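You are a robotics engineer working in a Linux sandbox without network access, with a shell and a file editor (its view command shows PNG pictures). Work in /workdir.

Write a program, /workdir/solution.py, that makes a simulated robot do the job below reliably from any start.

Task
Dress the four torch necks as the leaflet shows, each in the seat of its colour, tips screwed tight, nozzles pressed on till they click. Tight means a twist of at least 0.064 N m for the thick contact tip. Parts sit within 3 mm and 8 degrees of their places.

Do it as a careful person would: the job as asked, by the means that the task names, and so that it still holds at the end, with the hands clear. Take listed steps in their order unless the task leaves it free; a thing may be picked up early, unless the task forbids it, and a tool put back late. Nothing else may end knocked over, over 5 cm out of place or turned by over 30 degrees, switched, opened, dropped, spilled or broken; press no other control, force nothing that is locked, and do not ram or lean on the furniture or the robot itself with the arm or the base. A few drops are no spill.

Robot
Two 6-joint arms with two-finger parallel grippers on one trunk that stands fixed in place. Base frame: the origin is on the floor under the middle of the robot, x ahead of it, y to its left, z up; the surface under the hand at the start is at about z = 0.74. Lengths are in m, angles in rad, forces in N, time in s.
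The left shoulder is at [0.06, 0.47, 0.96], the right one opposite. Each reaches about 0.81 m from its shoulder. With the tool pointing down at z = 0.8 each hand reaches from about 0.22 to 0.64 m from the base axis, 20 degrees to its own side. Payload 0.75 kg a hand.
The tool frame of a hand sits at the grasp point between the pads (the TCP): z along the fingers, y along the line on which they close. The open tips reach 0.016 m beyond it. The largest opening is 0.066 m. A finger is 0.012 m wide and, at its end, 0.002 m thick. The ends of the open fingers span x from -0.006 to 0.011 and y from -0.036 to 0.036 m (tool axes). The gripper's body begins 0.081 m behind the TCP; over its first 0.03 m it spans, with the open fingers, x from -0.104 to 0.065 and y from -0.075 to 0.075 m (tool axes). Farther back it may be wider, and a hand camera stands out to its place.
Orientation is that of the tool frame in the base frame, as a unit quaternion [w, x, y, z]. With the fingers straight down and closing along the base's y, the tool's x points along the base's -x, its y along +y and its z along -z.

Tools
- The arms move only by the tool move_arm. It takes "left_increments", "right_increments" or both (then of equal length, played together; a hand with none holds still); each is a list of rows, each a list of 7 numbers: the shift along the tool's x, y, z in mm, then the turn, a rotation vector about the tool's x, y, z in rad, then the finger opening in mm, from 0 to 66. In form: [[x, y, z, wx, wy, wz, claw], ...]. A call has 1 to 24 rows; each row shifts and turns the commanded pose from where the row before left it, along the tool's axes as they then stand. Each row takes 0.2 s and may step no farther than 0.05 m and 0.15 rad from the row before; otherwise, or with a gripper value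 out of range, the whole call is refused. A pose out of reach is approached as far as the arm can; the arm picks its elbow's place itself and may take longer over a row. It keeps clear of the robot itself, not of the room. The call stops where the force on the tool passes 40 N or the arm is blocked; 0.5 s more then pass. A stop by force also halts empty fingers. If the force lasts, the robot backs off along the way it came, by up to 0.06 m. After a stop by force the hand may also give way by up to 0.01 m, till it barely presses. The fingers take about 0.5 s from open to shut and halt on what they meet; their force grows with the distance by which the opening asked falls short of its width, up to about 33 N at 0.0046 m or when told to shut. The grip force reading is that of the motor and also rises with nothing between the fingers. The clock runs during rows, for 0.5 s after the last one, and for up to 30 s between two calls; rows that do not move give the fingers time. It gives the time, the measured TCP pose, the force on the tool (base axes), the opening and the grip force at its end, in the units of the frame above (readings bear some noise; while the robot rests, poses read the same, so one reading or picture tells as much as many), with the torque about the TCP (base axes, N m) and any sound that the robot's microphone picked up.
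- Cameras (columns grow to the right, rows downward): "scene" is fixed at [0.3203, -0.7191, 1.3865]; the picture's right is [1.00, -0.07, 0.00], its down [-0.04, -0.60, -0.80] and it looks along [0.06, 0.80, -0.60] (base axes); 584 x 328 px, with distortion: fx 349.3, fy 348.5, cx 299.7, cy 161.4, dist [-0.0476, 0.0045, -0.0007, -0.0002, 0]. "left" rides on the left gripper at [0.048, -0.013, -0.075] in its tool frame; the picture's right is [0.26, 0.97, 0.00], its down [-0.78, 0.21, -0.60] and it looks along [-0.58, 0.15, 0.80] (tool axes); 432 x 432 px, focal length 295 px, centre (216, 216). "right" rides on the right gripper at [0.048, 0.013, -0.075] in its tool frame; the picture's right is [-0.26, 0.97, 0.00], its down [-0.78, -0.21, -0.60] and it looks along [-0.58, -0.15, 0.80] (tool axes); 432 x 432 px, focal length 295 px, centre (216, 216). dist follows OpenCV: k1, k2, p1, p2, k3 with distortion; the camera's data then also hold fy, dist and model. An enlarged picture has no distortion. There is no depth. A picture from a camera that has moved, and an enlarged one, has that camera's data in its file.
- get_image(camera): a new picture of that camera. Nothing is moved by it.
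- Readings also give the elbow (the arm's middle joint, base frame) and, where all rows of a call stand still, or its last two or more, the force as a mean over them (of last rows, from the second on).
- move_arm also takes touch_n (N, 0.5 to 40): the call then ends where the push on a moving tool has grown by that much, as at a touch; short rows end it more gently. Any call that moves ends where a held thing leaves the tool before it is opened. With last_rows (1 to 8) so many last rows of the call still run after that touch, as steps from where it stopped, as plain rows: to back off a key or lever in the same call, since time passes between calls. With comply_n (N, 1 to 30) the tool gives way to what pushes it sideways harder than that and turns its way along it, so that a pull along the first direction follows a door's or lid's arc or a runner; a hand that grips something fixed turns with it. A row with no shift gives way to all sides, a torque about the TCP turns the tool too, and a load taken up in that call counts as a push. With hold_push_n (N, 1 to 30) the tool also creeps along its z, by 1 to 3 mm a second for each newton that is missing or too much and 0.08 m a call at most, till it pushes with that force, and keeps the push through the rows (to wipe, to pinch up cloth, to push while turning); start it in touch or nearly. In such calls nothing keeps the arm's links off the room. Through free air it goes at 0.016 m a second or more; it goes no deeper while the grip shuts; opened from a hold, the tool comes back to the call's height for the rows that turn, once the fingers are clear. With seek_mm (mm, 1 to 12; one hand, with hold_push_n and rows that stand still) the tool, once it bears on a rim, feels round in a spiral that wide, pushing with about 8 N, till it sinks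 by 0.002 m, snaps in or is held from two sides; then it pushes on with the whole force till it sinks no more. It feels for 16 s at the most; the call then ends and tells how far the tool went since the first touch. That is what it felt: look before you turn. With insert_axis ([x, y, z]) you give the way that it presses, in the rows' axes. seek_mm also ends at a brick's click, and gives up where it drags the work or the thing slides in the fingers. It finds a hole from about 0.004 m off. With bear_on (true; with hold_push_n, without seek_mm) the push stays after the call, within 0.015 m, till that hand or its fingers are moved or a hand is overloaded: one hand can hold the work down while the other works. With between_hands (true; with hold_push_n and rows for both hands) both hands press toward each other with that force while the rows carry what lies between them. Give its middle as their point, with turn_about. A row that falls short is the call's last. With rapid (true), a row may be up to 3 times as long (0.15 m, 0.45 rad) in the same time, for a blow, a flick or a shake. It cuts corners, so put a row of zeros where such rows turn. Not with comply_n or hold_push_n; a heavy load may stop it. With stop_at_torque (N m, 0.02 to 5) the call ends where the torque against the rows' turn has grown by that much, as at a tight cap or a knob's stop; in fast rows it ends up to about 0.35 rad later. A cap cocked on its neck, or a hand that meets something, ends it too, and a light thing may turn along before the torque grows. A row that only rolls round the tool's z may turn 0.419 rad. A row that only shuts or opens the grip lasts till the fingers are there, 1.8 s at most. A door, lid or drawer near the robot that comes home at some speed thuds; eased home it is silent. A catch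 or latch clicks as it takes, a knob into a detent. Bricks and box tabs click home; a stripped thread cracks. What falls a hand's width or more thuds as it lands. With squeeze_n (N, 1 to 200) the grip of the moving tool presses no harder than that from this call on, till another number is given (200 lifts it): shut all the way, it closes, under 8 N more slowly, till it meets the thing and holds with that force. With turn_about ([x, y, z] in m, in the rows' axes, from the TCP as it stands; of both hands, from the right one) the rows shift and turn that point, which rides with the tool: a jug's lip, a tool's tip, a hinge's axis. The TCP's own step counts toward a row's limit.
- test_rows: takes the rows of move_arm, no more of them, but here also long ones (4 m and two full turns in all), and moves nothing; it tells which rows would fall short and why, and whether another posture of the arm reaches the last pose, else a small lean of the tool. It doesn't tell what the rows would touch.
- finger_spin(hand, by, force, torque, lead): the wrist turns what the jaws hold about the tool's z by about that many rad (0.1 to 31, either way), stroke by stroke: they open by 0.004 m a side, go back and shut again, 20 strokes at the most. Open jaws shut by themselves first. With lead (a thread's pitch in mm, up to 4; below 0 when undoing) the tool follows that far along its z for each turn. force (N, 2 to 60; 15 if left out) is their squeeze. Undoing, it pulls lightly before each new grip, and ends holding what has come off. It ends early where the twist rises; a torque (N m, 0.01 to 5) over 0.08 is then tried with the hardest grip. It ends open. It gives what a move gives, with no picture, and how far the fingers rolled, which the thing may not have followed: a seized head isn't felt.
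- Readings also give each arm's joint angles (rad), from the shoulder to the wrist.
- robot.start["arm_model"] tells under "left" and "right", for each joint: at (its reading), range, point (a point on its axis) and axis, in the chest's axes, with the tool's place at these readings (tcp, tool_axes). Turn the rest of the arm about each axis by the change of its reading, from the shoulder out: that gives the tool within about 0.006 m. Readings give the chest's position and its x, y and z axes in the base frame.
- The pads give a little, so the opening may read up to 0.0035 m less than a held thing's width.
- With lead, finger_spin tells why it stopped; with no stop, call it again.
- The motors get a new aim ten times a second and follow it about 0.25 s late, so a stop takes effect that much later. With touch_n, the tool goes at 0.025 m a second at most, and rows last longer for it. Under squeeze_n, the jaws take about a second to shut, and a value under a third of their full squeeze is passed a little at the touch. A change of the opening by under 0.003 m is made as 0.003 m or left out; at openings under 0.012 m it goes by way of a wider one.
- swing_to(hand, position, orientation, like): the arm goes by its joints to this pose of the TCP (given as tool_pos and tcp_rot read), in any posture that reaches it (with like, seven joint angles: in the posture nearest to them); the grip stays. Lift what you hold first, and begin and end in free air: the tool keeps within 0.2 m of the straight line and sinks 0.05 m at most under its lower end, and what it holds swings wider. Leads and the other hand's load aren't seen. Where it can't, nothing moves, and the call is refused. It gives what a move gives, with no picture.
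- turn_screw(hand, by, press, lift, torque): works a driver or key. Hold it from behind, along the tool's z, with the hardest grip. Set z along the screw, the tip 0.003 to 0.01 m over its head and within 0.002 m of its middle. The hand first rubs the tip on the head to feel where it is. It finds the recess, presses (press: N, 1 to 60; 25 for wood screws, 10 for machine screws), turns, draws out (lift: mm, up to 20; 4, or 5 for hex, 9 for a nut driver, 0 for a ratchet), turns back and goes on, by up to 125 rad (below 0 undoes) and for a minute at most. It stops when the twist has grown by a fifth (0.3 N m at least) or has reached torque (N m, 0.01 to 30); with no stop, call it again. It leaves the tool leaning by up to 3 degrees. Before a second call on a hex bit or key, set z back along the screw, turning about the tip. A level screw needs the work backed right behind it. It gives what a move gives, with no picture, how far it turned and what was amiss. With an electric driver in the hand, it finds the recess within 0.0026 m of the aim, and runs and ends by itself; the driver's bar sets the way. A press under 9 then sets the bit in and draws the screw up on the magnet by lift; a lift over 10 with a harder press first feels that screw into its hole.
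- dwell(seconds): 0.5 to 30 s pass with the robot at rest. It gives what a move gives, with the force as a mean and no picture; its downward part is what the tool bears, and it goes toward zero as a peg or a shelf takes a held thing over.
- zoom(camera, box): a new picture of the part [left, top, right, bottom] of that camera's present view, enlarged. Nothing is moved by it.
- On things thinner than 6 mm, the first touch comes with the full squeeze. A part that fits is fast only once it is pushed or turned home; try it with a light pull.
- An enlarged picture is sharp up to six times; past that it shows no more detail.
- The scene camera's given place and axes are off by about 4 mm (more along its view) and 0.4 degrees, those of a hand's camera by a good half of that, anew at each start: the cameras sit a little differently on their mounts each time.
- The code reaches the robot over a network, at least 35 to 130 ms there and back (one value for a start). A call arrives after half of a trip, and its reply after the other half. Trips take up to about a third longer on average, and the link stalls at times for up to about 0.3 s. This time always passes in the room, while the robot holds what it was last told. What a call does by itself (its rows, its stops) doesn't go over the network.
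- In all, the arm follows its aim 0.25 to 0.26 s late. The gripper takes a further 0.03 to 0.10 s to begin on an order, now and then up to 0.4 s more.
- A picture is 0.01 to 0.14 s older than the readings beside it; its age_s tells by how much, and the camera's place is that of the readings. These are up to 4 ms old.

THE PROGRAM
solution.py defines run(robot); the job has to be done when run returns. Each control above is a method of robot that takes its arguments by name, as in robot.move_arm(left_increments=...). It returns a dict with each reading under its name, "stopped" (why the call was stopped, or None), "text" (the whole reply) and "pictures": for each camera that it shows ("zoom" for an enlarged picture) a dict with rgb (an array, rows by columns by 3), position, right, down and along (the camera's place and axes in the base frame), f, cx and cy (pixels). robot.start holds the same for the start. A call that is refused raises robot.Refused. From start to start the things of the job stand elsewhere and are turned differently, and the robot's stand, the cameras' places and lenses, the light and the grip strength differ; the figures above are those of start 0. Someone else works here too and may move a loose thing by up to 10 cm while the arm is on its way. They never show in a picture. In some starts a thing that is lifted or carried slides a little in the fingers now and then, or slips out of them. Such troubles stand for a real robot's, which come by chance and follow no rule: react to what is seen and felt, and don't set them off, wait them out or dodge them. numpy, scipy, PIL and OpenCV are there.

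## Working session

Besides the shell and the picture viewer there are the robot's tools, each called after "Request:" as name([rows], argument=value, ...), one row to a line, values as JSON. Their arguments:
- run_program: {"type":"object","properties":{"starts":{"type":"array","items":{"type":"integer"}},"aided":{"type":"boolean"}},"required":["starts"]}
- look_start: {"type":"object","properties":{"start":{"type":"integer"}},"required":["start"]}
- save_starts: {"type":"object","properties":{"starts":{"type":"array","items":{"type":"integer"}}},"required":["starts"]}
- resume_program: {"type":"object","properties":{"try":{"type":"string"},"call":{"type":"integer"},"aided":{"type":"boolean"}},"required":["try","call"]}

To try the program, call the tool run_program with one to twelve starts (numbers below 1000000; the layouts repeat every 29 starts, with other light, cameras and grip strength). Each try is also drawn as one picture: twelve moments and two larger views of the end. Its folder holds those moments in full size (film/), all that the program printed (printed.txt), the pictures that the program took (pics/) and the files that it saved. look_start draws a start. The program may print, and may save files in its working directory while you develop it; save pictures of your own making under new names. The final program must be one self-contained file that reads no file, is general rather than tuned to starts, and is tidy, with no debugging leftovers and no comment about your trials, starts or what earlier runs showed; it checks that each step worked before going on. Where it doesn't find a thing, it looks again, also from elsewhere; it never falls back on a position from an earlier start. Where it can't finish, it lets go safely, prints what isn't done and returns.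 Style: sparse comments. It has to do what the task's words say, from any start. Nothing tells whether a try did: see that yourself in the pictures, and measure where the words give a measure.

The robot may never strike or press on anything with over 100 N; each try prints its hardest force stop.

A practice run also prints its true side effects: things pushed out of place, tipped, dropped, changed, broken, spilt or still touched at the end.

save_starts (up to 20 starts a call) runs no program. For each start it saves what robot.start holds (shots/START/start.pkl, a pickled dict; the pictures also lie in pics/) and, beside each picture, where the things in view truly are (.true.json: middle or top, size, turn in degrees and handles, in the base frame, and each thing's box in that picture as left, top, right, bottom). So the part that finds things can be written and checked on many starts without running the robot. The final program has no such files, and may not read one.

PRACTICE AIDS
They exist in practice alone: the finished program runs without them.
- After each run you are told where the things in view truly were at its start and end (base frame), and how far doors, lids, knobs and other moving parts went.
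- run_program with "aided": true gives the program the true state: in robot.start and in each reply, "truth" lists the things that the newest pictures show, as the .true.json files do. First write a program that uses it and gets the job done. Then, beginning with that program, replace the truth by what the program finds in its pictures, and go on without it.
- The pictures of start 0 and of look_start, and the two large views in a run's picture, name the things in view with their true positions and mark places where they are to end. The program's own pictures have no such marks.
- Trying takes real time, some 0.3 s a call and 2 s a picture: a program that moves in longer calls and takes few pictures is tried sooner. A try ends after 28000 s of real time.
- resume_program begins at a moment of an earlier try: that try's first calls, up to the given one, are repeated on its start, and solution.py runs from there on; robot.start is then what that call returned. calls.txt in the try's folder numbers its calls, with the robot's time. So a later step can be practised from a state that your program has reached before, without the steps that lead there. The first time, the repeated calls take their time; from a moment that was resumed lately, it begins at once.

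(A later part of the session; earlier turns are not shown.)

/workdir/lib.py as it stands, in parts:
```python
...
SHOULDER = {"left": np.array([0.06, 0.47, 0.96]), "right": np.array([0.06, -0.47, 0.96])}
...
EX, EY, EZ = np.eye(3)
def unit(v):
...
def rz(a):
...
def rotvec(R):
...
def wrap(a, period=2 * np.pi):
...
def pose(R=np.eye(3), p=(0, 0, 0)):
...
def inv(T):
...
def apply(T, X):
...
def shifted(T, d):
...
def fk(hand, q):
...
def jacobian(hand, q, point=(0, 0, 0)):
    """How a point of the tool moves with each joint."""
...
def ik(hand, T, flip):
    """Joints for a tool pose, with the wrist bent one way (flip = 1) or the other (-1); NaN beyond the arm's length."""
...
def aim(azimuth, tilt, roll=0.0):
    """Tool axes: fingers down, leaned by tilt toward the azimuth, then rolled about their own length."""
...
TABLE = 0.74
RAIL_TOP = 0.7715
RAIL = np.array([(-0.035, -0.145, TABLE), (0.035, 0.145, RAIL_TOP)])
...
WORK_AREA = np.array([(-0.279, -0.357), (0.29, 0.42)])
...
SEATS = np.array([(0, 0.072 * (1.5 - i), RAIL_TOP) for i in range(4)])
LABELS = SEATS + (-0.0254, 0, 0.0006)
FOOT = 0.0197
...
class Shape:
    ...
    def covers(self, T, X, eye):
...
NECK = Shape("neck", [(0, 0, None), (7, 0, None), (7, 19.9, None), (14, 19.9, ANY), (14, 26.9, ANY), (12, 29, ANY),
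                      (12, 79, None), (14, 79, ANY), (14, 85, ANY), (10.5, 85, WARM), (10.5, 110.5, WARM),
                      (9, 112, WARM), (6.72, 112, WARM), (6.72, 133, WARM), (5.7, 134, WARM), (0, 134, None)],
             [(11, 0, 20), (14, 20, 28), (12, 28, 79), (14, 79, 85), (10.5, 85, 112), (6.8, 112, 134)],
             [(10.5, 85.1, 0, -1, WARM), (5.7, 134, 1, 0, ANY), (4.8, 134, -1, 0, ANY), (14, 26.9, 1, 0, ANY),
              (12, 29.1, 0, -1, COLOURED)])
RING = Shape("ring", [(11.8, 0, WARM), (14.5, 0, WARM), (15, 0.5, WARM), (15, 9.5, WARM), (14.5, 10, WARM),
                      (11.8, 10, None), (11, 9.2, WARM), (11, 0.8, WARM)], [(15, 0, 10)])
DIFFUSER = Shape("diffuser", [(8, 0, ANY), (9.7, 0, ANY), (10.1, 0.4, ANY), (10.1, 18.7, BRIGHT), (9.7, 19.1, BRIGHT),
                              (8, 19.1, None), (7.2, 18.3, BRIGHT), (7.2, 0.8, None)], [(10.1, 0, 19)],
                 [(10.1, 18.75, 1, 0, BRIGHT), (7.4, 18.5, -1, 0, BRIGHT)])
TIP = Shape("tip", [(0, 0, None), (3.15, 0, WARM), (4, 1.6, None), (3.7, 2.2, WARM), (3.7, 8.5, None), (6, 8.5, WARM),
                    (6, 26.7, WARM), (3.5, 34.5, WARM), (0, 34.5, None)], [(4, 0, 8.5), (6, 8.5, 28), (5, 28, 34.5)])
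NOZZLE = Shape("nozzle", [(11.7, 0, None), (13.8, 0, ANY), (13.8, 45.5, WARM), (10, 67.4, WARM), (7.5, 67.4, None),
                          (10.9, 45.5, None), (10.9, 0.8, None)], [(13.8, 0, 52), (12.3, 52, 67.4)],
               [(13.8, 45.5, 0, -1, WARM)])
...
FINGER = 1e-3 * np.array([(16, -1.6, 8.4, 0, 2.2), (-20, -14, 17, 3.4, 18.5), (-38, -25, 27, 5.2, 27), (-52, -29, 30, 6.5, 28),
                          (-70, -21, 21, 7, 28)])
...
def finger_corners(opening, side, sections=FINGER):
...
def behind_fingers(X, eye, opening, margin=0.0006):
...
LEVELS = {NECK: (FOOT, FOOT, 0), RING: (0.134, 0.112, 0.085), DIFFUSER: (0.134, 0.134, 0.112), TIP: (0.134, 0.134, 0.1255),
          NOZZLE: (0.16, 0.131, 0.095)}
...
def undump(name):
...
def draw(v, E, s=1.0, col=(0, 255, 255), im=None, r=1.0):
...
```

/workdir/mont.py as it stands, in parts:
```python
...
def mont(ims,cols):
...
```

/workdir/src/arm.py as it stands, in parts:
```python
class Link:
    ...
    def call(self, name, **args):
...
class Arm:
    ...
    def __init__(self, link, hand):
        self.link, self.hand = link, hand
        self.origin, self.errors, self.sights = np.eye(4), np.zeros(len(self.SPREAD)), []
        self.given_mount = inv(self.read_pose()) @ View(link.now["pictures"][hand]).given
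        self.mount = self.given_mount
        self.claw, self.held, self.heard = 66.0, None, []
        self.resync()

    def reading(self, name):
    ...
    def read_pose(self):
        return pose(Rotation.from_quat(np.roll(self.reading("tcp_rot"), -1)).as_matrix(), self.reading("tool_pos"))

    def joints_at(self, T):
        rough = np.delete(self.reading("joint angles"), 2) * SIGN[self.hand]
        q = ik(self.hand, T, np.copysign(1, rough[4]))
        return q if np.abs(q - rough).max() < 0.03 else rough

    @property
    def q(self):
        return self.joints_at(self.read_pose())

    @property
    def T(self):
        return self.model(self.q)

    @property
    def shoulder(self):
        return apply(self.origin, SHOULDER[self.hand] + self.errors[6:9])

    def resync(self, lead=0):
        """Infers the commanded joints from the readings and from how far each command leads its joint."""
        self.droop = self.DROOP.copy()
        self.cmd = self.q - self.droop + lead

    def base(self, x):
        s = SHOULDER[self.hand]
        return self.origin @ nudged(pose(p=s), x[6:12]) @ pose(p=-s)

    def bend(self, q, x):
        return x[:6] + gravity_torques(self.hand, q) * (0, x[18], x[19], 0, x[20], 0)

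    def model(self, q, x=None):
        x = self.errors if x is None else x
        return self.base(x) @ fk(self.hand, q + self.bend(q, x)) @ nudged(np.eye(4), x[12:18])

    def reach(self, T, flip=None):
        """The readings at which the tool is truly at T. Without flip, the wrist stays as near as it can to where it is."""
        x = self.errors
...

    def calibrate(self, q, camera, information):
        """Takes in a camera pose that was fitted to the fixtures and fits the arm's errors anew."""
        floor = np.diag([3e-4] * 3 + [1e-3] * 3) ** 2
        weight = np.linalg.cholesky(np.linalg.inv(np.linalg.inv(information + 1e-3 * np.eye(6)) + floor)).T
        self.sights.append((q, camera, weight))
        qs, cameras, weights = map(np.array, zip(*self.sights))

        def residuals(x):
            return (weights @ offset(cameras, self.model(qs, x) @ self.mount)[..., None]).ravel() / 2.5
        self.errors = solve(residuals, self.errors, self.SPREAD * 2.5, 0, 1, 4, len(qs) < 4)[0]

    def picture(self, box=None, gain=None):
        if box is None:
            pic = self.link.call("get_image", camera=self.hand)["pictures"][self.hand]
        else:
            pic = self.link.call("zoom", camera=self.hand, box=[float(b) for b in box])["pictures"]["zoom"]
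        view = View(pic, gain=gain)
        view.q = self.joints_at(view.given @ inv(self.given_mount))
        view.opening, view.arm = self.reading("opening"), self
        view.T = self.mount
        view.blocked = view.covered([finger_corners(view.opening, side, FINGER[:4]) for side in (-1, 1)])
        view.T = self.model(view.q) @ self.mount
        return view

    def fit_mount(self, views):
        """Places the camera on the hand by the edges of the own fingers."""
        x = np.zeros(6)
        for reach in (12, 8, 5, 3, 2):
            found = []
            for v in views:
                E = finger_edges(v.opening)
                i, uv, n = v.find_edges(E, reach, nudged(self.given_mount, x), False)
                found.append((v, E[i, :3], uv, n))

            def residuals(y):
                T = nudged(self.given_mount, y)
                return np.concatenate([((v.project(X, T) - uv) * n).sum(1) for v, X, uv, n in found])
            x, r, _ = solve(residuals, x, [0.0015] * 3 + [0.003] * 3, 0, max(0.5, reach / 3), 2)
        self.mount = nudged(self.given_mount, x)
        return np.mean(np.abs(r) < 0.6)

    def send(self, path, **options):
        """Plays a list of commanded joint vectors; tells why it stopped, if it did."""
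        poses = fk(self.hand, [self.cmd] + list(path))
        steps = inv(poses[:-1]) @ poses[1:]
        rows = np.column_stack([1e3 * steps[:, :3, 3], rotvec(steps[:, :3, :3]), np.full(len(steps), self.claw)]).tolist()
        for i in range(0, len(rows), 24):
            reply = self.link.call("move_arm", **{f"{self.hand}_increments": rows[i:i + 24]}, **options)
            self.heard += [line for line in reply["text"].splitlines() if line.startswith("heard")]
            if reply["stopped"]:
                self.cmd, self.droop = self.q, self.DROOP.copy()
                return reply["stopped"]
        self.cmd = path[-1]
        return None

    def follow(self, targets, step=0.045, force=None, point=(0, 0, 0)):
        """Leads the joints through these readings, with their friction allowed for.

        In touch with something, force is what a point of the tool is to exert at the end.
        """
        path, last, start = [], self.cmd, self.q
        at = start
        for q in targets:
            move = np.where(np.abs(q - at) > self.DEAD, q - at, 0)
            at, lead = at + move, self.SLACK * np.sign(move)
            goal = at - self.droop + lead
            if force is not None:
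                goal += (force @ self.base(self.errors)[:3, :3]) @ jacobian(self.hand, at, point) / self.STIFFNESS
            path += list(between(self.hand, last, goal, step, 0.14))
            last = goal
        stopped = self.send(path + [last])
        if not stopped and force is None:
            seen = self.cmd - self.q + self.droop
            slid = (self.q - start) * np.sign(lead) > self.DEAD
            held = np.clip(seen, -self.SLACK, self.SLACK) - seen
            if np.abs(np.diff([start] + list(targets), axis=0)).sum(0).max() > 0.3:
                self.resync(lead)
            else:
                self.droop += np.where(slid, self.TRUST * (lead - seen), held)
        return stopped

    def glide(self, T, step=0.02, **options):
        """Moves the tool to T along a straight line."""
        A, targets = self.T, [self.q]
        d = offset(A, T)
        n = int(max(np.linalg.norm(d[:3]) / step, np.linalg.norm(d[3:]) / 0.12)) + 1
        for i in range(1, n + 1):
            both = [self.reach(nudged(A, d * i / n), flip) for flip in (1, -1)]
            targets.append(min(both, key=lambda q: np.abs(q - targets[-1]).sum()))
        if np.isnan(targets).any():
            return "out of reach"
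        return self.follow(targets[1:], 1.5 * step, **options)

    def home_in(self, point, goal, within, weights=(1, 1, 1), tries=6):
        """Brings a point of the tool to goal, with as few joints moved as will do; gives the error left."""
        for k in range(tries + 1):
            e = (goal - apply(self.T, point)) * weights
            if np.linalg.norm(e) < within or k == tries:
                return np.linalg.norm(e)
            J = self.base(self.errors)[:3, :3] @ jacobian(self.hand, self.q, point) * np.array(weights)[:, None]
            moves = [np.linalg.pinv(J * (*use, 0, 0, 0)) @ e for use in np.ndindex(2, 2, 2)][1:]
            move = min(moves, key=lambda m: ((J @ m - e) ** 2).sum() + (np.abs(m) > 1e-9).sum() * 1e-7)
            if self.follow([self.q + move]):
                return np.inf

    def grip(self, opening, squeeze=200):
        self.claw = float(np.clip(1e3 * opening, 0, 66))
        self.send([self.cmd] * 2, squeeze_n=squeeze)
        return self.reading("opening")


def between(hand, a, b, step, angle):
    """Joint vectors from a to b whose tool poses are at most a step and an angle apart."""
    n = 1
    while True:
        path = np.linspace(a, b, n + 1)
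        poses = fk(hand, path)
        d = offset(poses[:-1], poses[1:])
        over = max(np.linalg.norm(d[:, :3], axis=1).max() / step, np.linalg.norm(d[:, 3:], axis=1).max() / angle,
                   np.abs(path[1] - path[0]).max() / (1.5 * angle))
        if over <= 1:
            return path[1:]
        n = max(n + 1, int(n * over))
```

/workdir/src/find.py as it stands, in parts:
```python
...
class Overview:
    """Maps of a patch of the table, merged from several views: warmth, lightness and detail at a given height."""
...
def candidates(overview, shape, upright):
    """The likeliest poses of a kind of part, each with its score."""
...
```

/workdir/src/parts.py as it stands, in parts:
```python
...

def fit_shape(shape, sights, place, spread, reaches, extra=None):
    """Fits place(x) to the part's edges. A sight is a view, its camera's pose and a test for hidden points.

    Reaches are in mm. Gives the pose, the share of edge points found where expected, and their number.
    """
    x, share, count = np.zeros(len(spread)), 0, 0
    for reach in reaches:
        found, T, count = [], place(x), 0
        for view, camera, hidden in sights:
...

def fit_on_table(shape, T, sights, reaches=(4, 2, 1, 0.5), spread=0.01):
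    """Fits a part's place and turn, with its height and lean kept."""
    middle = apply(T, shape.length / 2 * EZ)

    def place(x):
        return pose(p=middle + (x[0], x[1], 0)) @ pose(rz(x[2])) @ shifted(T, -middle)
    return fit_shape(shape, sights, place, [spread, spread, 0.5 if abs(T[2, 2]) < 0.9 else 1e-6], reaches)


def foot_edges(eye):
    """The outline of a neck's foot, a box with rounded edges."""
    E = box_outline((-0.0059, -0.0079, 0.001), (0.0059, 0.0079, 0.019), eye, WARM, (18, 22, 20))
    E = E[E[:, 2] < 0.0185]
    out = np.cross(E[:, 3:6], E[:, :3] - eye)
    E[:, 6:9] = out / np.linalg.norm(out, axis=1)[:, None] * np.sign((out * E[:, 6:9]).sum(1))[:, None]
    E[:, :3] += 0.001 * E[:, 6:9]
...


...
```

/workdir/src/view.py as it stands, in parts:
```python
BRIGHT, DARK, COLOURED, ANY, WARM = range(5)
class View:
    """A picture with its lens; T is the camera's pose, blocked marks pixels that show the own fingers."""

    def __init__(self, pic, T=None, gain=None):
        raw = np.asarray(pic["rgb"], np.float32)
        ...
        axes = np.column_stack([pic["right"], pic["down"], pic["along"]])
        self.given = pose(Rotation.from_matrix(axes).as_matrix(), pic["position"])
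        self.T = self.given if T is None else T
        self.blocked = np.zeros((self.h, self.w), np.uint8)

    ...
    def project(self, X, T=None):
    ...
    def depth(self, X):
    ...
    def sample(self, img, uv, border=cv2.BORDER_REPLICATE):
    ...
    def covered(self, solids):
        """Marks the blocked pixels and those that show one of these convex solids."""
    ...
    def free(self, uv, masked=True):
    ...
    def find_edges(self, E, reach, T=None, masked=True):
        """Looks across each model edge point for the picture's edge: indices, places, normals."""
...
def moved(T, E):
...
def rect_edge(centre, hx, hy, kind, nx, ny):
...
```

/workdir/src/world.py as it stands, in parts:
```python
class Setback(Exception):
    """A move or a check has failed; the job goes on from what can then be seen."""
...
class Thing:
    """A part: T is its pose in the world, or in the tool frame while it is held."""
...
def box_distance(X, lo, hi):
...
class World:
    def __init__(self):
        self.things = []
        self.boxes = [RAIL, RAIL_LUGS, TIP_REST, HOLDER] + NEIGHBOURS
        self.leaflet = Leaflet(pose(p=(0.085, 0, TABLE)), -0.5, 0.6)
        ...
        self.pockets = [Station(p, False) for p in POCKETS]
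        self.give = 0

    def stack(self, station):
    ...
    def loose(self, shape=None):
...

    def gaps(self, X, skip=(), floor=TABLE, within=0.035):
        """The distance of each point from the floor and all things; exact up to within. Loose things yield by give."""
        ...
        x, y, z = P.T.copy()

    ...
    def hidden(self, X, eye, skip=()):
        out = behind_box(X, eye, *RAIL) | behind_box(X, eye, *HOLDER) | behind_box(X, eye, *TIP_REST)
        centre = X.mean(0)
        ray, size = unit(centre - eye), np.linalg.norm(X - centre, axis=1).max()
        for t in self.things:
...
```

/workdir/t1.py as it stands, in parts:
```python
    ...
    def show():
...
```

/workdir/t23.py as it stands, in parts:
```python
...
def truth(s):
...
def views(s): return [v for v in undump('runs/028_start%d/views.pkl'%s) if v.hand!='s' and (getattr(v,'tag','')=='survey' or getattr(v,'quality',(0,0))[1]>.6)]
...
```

```bash
cd /workdir && python - <<'E'
s=open('src/arm.py').read()
s=s.replace('''        self.given_mount = inv(self.read_pose()) @ View(link.now["pictures"][hand]).given
        self.mount = self.given_mount
        self.claw, self.held, self.heard = 66.0, None, []
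''','''        self.lens = View(link.now["pictures"][hand])
        self.mount = self.given_mount = inv(self.read_pose()) @ self.lens.given
        self.claw, self.held, self.width, self.clicks = 66.0, None, 0, 0
        self.rest = ik(hand, pose(aim(0, 0), SHOULDER[hand] + (0.22, 0, 0.09)), 1)
''')
s=s.replace('''    def calibrate(self, q, camera, information):
        """Takes in a camera pose that was fitted to the fixtures and fits the arm's errors anew."""
        floor = np.diag([3e-4] * 3 + [1e-3] * 3) ** 2
        weight = np.linalg.cholesky(np.linalg.inv(np.linalg.inv(information + 1e-3 * np.eye(6)) + floor)).T
        self.sights.append((q, camera, weight))
        qs,''','''    def add_sight(self, view, information):
        """Takes in a view whose pose was fitted to the fixtures."""
        floor = np.diag([3e-4] * 3 + [1e-3] * 3) ** 2
        weight = np.linalg.cholesky(np.linalg.inv(np.linalg.inv(information + 1e-3 * np.eye(6)) + floor)).T
        self.sights.append((view.q, view.T, weight))
        self.fit_errors()

    def fit_errors(self):
        qs,''')
a=s.index("    def picture("); b=s.index("    def fit_mount")
s=s[:a]+'''    def picture(self, box=None):
        if box is None:
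            view = self.lens = View(self.link.call("get_image", camera=self.hand)["pictures"][self.hand])
        else:
            view = View(self.link.call("zoom", camera=self.hand, box=box)["pictures"]["zoom"], self.lens.gain)
        view.q = self.joints_at(view.given @ inv(self.given_mount))
        view.opening, view.arm, view.T = self.reading("opening"), self, self.mount
        view.blocked = view.covered([finger_corners(view.opening, side, FINGER[:4]) for side in (-1, 1)])
        view.T = self.model(view.q) @ self.mount
        return view

    def close_up(self, X, size):
        """An enlarged picture of a patch of the given size around X."""
        lens, camera = self.lens, self.T @ self.mount
        half = np.clip(size / 2 * lens.f[0] / apply(inv(camera), X)[2], lens.w / 12, lens.w / 2 - 1)
        centre = np.clip(lens.project(X, camera), half, lens.w - half)
        return self.picture([*map(float, centre - half), *map(float, centre + half)])

'''+s[b:]
a=s.index("    def send("); b=s.index("    def follow")
s=s[:a]+'''    @property
    def slipped(self):
        return self.held is not None and self.reading("opening") < self.width - 0.003

    def send(self, path, **options):
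        """Plays a list of commanded joint vectors; tells whether a stop that was asked for has ended it."""
        poses = fk(self.hand, [self.cmd] + list(path))
        steps = inv(poses[:-1]) @ poses[1:]
        rows = np.column_stack([1e3 * steps[:, :3, 3], rotvec(steps[:, :3, :3]), np.full(len(steps), self.claw)]).tolist()
        for i in range(0, len(rows), 24):
            reply = self.link.call("move_arm", **{f"{self.hand}_increments": rows[i:i + 24]}, **options)
            self.clicks += any(line.startswith("heard") and ("snap" in line or "click" in line) for line in reply["text"].splitlines())
            self.cmd = path[min(i + 24, len(rows)) - 1]
            if reply["stopped"]:
                self.cmd, self.droop = self.q, self.DROOP.copy()
                if "stop_at_torque" in options:
                    return True
                raise Setback(reply["stopped"])
            if self.slipped:
                raise Setback(f"the {self.held} has slipped")
        return False

'''+s[b:]
s=s.replace("def follow(self, targets, step=0.045, force=None, point=(0, 0, 0)):","def follow(self, targets, step=0.045, force=None, point=(0, 0, 0), **options):").replace("stopped = self.send(path + [last])","stopped = self.send(path + [last], **options)")
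a=s.index("        if np.isnan(targets).any()"); b=s.index("def between")
s=s[:a]+'''        if np.isnan(targets).any():
            raise Setback("out of reach")
        self.follow(targets[1:], 1.5 * step, **options)

    def rates(self, point):
        return self.base(self.errors)[:3, :3] @ jacobian(self.hand, self.q, point)

    def home_in(self, point, goal, within, weights=np.eye(3), tries=6):
        """Brings a point of the tool to goal, with as few joints moved as will do."""
        for _ in range(tries):
            e, J = weights @ (goal - apply(self.T, point)), weights @ self.rates(point)
            if np.linalg.norm(e) < within:
                break
            moves = [np.linalg.pinv(J * (*use, 0, 0, 0), 0.02) @ e for use in np.ndindex(2, 2, 2)][1:]
            self.follow([self.q + min(moves, key=lambda m: ((J @ m - e) ** 2).sum() + (np.abs(m) > 1e-9).sum() * 1e-7)])

    def sink(self, point, mouth, depth):
        """Lowers a point of the tool through mouth by the shoulder alone, so that the other joints' friction adds no error."""
        rate = self.rates(point)[:, 1]
        way = rate / -rate[2]
        self.home_in(point, mouth - 0.004 * way, 0.0004, np.eye(3) + np.outer(way + 0.3 * EZ, EZ))
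        for extra in (0, 0.002):
            left = apply(self.T, point)[2] - mouth[2] + depth
            if left > 0.001:
                self.follow([self.q + (left + extra) / -rate[2] * np.eye(6)[1]], 0.006, np.zeros(3))

    def grip(self, opening, squeeze=200):
        self.claw = float(np.clip(1e3 * opening, 0, 66))
        self.send([self.cmd] * 2, squeeze_n=squeeze)
        return self.reading("opening")


'''+s[b:]
open('src/arm.py','w').write(s)
s=open('src/view.py').read()
s=s.replace("def __init__(self, pic, T=None, gain=None):","def __init__(self, pic, gain=None):").replace('''        self.given = pose(Rotation.from_matrix(axes).as_matrix(), pic["position"])
        self.T = self.given if T is None else T
''','''        self.T = self.given = pose(Rotation.from_matrix(axes).as_matrix(), pic["position"])
''')
open('src/view.py','w').write(s)

s=open('src/parts.py').read()
s=s[s.index("def fit_shape"):]
s='\n\n'+s+'''

class Stack:
    """The upper end of a neck with what is on it, to be fitted as one."""

    length = 0.24

    def __init__(self, parts):
        self.parts = [(t.shape, pose(p=LEVELS[t.shape][2] * EZ)) for t in parts]

    def edges(self, eye, pitch):
        E = []
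        for shape, T in self.parts:
            own = moved(T, shape.edges(eye - T[:3, 3], pitch))
            hidden = [other.covers(P, own[:, :3], eye) for other, P in self.parts if other is not shape]
            E.append(own[~np.any(hidden + [own[:, 2] < 0.078], 0)])
        return np.vstack(E)


class Socket:
    """The mouth of an empty seat and its label, in the frame of a neck that stands in it."""

    length = 2 * FOOT

    @staticmethod
    def edges(eye, pitch):
        mouth, label = FOOT * EZ, LABELS[0] - SEATS[0] + FOOT * EZ
        return np.vstack([rect_edge(mouth, 0.0075, 0.0097, DARK, 14, 16), rect_edge(label, 0.0076, 0.0201, DARK, 6, 16),
                          rect_edge(label, 0.0057, 0.0182, BRIGHT, 6, 16)])


def fit_shifted(shape, T, sights, spread, reaches=(3, 1.5, 0.8, 0.5)):
    return fit_shape(shape, sights, lambda x: shifted(T, x), spread, reaches)


def find_foot(T, view):
    """Turns a held neck about its length until its foot matches the picture."""
    def match(P):
        E = moved(P, foot_edges(apply(inv(P), view.arm.mount[:3, 3])))
        i, uv, n = view.find_edges(E, 5, view.arm.mount, False)
        return np.exp(-((view.project(E[i, :3], view.arm.mount) - uv) * n).sum(1) ** 2 / 18).sum() / len(E)
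    return max(T @ pose(rz(np.arange(0, np.pi, 0.07))), key=match)


def sight(world, view, skip=()):
    """A view with its camera's pose and a test for the points of the world that it cannot show."""
    tool, held = view.T @ inv(view.arm.mount), view.arm.held

    def hidden(X, eye):
        out = world.hidden(X, eye, skip) | behind_fingers(apply(inv(tool), X), apply(inv(tool), eye), view.opening)
        return out | held.shape.covers(tool @ held.T, X, eye) if held else out
    return view, view.T, hidden
'''
open('src/parts.py','w').write(s)

s=open('src/world.py').read()
s=s.replace('''        centre = X.mean(0)
''','''        if not len(X):
            return out
        centre = X.mean(0)
''')
open('src/world.py','w').write(s)

s=open('src/find.py').read()
s+='''

# Kinds of part, whether they stand, and the score that they need; as they are laid out and as they may fall.
USUAL = ((RING, True, 0.5), (DIFFUSER, True, 0.65), (TIP, False, 0.6), (NOZZLE, False, 0.65))
FALLEN = ((NECK, False, 0.5), (NOZZLE, True, 0.7), (DIFFUSER, False, 0.45), (TIP, False, 0.45), (NOZZLE, False, 0.5),
          (RING, True, 0.38), (DIFFUSER, True, 0.5))


def find_parts(world, views, ghosts):
    """Adds the loose parts that the views show, up to four of a kind; ghosts are things that proved not to be there."""
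    rail = RAIL[:, :2] + [[-0.03], [0.03]]
    for area, floor, kinds in ((WORK_AREA, TABLE, USUAL), (rail, RAIL_TOP, USUAL), (WORK_AREA, TABLE, FALLEN), (rail, RAIL_TOP, FALLEN)):
        kinds = [k for k in kinds if world.missing(k[0])]
        overview = Overview(world, views, area, floor) if kinds else None
        for shape, upright, needed in kinds:
            for score, T in candidates(overview, shape, upright):
                thing = Thing(shape, T)
                taken = world.gaps(apply(T, np.outer((0.25, 0.5, 0.75), shape.length * EZ))).min() < 0.4 * min(shape.radius, shape.length / 2)
                doubts = sum(g.shape is shape and np.linalg.norm(g.middle - thing.middle) < 0.012 for g in ghosts)
                afloat = floor > TABLE and box_distance(thing.middle * (1, 1, 0) + 0.76 * EZ, *RAIL) > 0
                if score > needed and world.missing(shape) and not taken and not afloat and doubts < 2:
                    nearest = sorted(views, key=lambda v: np.linalg.norm(v.project(thing.middle) - v.c))[:3]
                    fitted, share, _ = fit_on_table(shape, T, [sight(world, v) for v in nearest], (4, 2, 1.5), 0.003)
                    thing.T = fitted if share > 0.4 else T
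                    world.things.append(thing)


def colour_of(world, views, points):
    """The hue shares of the points that points(eye) gives, over all views that show them."""
    seen = [np.zeros((0, 3))]
    for v in views:
        X = points(v.T[:3, 3])
        X = X[v.free(v.project(X)) & (v.depth(X) > 0.05) & ~world.hidden(X, v.T[:3, 3])]
        if len(X):
            seen.append(v.sample(v.rgb, v.project(X)))
    seen = np.vstack(seen)
    if len(seen) < 6:
        raise Setback("a colour cannot be seen")
    return np.median(seen / seen.sum(1, keepdims=True), 0)


def read_colours(world, views):
    """Names the seats by their labels and gives each neck the name of the label that is most like it."""
    names = {"white": (1, 1, 1), "red": (4, 1, 1), "green": (1, 2.5, 1.3), "blue": (1, 1.8, 4)}
    necks = [t for t in world.things if t.shape is NECK]
    labels = [colour_of(world, views, lambda eye: c + np.outer((-0.01, 0, 0.01), EY)) for c in LABELS]
    sleeves = [colour_of(world, views, lambda eye: apply(t.T, np.outer((0.036, 0.044, 0.052, 0.06), EZ))
                         + 0.0135 * unit((eye - t.middle) * (1, 1, 0))) for t in necks]

    def pairs(a, b):
        return zip(*linear_sum_assignment(np.linalg.norm(np.array(a)[:, None] - np.array(b), axis=-1)))
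    for i, j in pairs(labels, [np.divide(c, sum(c)) for c in names.values()]):
        world.seats[i].colour = list(names)[j]
    for i, j in pairs(sleeves, labels):
        necks[i].colour = world.seats[j].colour
'''
open('src/find.py','w').write(s)
s=open('src/world.py').read()
s=s.replace('''    def gaps(self''','''    def missing(self, shape):
        return len(self.seats) - sum(t.shape is shape for t in self.things)

    def gaps(self''')
s=s.replace('''        self.give = 0
''','''        self.things = [Thing(NECK, s.T, s) for s in self.pockets]
        self.give = 0
''').replace("        self.things = []\n","")
open('src/world.py','w').write(s)
E
./mk && cat > t30.py <<'E'
exec(open('/workdir/t23.py').read())
for s in (2,4,5,7,12,14,17):
    V=views(s); w=World(); t=time.time(); w.leaflet=undump('leaf.pkl')[s]; S=undump('runs/028_start%d/s0.pkl'%s)
    for v in V: v.arm=S['L' if v.hand=='left' else 'R']
    find_parts(w,V,[]); read_colours(w,V); tr=truth(s)
    err=[]
    for n,c,yaw in tr:
        if n=='neck': continue
        p=min([t for t in w.loose() if t.shape.name==n],key=lambda t:np.linalg.norm(t.middle-c))
        err.append('%s%.1f'%(n[0],1e3*np.linalg.norm((p.middle-c)[:2]))+('' if p.upright else '/%.0f'%np.degrees(wrap(np.arctan2(p.T[1,2],p.T[0,2])-np.radians(yaw),np.pi))))
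    print(s,len(w.loose()),[t.colour[0] for t in w.things[:4]],[x.colour[0] for x in w.seats],*err,'%.1fs'%(time.time()-t))
E
python t30.py
```

```text
2 16 ['b', 'g', 'w', 'r'] ['w', 'b', 'r', 'g'] r0.5 d1.3 r0.2 d1.3 r0.8 d0.1 r0.8 d0.2 t0.4/7 n4.2/-11 t1.2/-1 n0.6/1 3.1s
4 16 ['b', 'g', 'w', 'r'] ['w', 'b', 'r', 'g'] r0.1 d1.5 r0.8 d0.3 r1.4 d0.5 r0.9 d1.4 t0.9/4 n4.7/-0 t2.6/-3 n5.3/-77 2.6s
5 16 ['b', 'g', 'w', 'r'] ['w', 'b', 'r', 'g'] r0.7 d0.4 r0.2 d0.8 r0.6 d0.8 r0.9 d1.2 t0.3/1 n3.7/8 t0.9/6 n0.4/0 2.7s
7 16 ['b', 'g', 'w', 'r'] ['w', 'b', 'r', 'g'] r0.7 d0.2 r0.2 d0.7 r0.5 d0.9 r1.1 d1.4 t1.2/3 n0.5/88 t0.6/-2 n7.8/25 2.9s
12 16 ['b', 'g', 'w', 'r'] ['w', 'b', 'r', 'g'] r0.2 d1.2 r1.0 d1.8 r0.8 d0.1 r1.1 d0.3 t1.2/4 n2.3/-4 t1.0/-4 n1.5/-0 2.9s
14 16 ['b', 'g', 'w', 'r'] ['w', 'b', 'r', 'g'] r0.2 d0.7 r0.1 d0.4 d0.7 r0.7 d0.6 t0.2/4 n8.6/-5 t1.5/-2 n1.5/-3 t1.2/-89 2.7s
17 16 ['b', 'g', 'w', 'r'] ['w', 'b', 'r', 'g'] r0.5 d0.4 r2.4 d0.5 r0.9 d0.5 r2.3 d2.7 t0.5/-1 n0.4/-0 t0.3/-1 n1.6/-0 2.7s
```

```bash
cd /workdir && python - <<'E'
s=open('src/parts.py').read()
a=s.index("def fit_on_table"); b=s.index("def foot_edges")
s=s[:a]+'''def fit_on_table(shape, T, sights, reaches=(4, 2, 1, 0.5)):
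    """Fits a part's place and turn, with its height and lean kept; a lying one is tried from several starts."""
    middle, upright = apply(T, shape.length / 2 * EZ), abs(T[2, 2]) > 0.8
    pivot = apply(T, 0.056 * EZ) if shape is NOZZLE else middle

    def fit(along, yaw):
        def place(x):
            return pose(rz(yaw + x[2]), pivot + (x[0], x[1], 0) + along * T[:3, 2]) @ shifted(T, -pivot)
        return fit_shape(shape, sights, place, [0.006, 0.006, 1e-6 if upright else 0.3], reaches)
    starts = [(0, 0)] if upright else [(0, 0), (-0.006, 0), (0.006, 0), (0, -0.2), (0, 0.2), (0, -0.4), (0, 0.4)]
    return max((fit(*start) for start in starts), key=lambda f: f[1])


'''+s[b:]
open('src/parts.py','w').write(s)
s=open('src/find.py').read()
s=s.replace("(4, 2, 1.5), 0.003)","(4, 2, 1.5))").replace("thing.T = fitted if share > 0.4 else T","thing.T = fitted if share > 0.4 else T; thing.share = share")
open('src/find.py','w').write(s)
s=open('t30.py').read()
s=s.replace("'%s%.1f'%(n[0],","'%s(%.2f)%.1f'%(n[0],p.share,")
s+='''
    if s in (4,7,14):
        for p in w.loose(NOZZLE)[:4]:
            v=min(V,key=lambda v: np.linalg.norm(v.project(p.middle) - v.c)); E=moved(p.T,p.shape.edges(apply(inv(p.T),v.T[:3,3]),0.003)); u=(v.project(p.middle)*2).astype(int)
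            im=cv2.copyMakeBorder(draw(v,E,2),90,90,90,90,0); ims.append(im[u[1]:u[1]+180,u[0]:u[0]+180])
cv2.imwrite('v/a.png',mont(ims,4))
'''
s=s.replace("for s in (2,","ims=[]\nfor s in (2,")
open('t30.py','w').write(s)
E
./mk; python t30.py
```

```text
2 16 ['b', 'g', 'w', 'r'] ['w', 'b', 'r', 'g'] r(0.86)0.5 d(0.78)1.3 r(0.89)0.2 d(0.74)1.3 r(0.75)0.8 d(0.88)0.1 r(0.69)0.8 d(0.78)0.2 t(0.64)0.3/7 n(0.74)1.8/1 t(0.54)1.2/-2 n(0.64)0.5/-0 4.3s
4 16 ['b', 'g', 'w', 'r'] ['w', 'b', 'r', 'g'] r(0.82)0.1 d(0.84)1.5 r(0.68)0.8 d(0.88)0.3 r(0.46)1.4 d(0.71)0.5 r(0.82)0.9 d(0.75)1.4 t(0.83)1.1/3 n(0.78)1.7/-0 t(0.69)1.3/-5 n(0.72)1.3/88 3.7s
5 16 ['b', 'g', 'w', 'r'] ['w', 'b', 'r', 'g'] r(0.81)0.7 d(0.88)0.4 r(0.88)0.2 d(0.84)0.8 r(0.77)0.6 d(0.93)0.8 r(0.76)0.9 d(0.87)1.2 t(0.57)0.3/1 n(0.72)0.5/0 t(0.65)0.9/6 n(0.82)0.4/0 3.7s
7 16 ['b', 'g', 'w', 'r'] ['w', 'b', 'r', 'g'] r(0.86)0.7 d(0.96)0.2 r(0.93)0.2 d(0.91)0.7 r(0.78)0.5 d(0.94)0.9 r(0.79)1.1 d(0.85)1.4 t(0.67)1.1/3 n(0.85)0.5/88 t(0.77)0.6/-2 n(0.75)0.8/0 3.8s
12 16 ['b', 'g', 'w', 'r'] ['w', 'b', 'r', 'g'] r(0.77)0.2 d(0.87)1.2 r(0.81)1.0 d(0.79)1.8 r(0.94)0.8 d(0.81)0.1 r(0.75)1.1 d(0.75)0.3 t(0.57)0.8/-5 n(0.60)1.6/5 t(0.52)2.4/5 n(0.75)1.5/-0 3.9s
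14 16 ['b', 'g', 'w', 'r'] ['w', 'b', 'r', 'g'] r(0.89)0.2 d(0.91)0.7 r(0.83)0.1 d(0.95)0.4 d(0.82)0.7 r(0.88)0.7 d(0.89)0.6 t(0.64)0.2/4 n(0.51)3.3/-4 t(0.53)1.2/5 n(0.66)1.5/-3 t(0.79)1.2/-89 3.7s
17 16 ['b', 'g', 'w', 'r'] ['w', 'b', 'r', 'g'] r(0.74)0.5 d(0.85)0.4 r(0.73)2.4 d(0.80)0.5 r(0.80)0.9 d(0.87)0.5 r(0.70)2.3 d(0.78)2.6 t(0.42)2.0/-11 n(0.76)0.4/-0 t(0.61)0.3/-1 n(0.65)1.3/-0 3.8s
```

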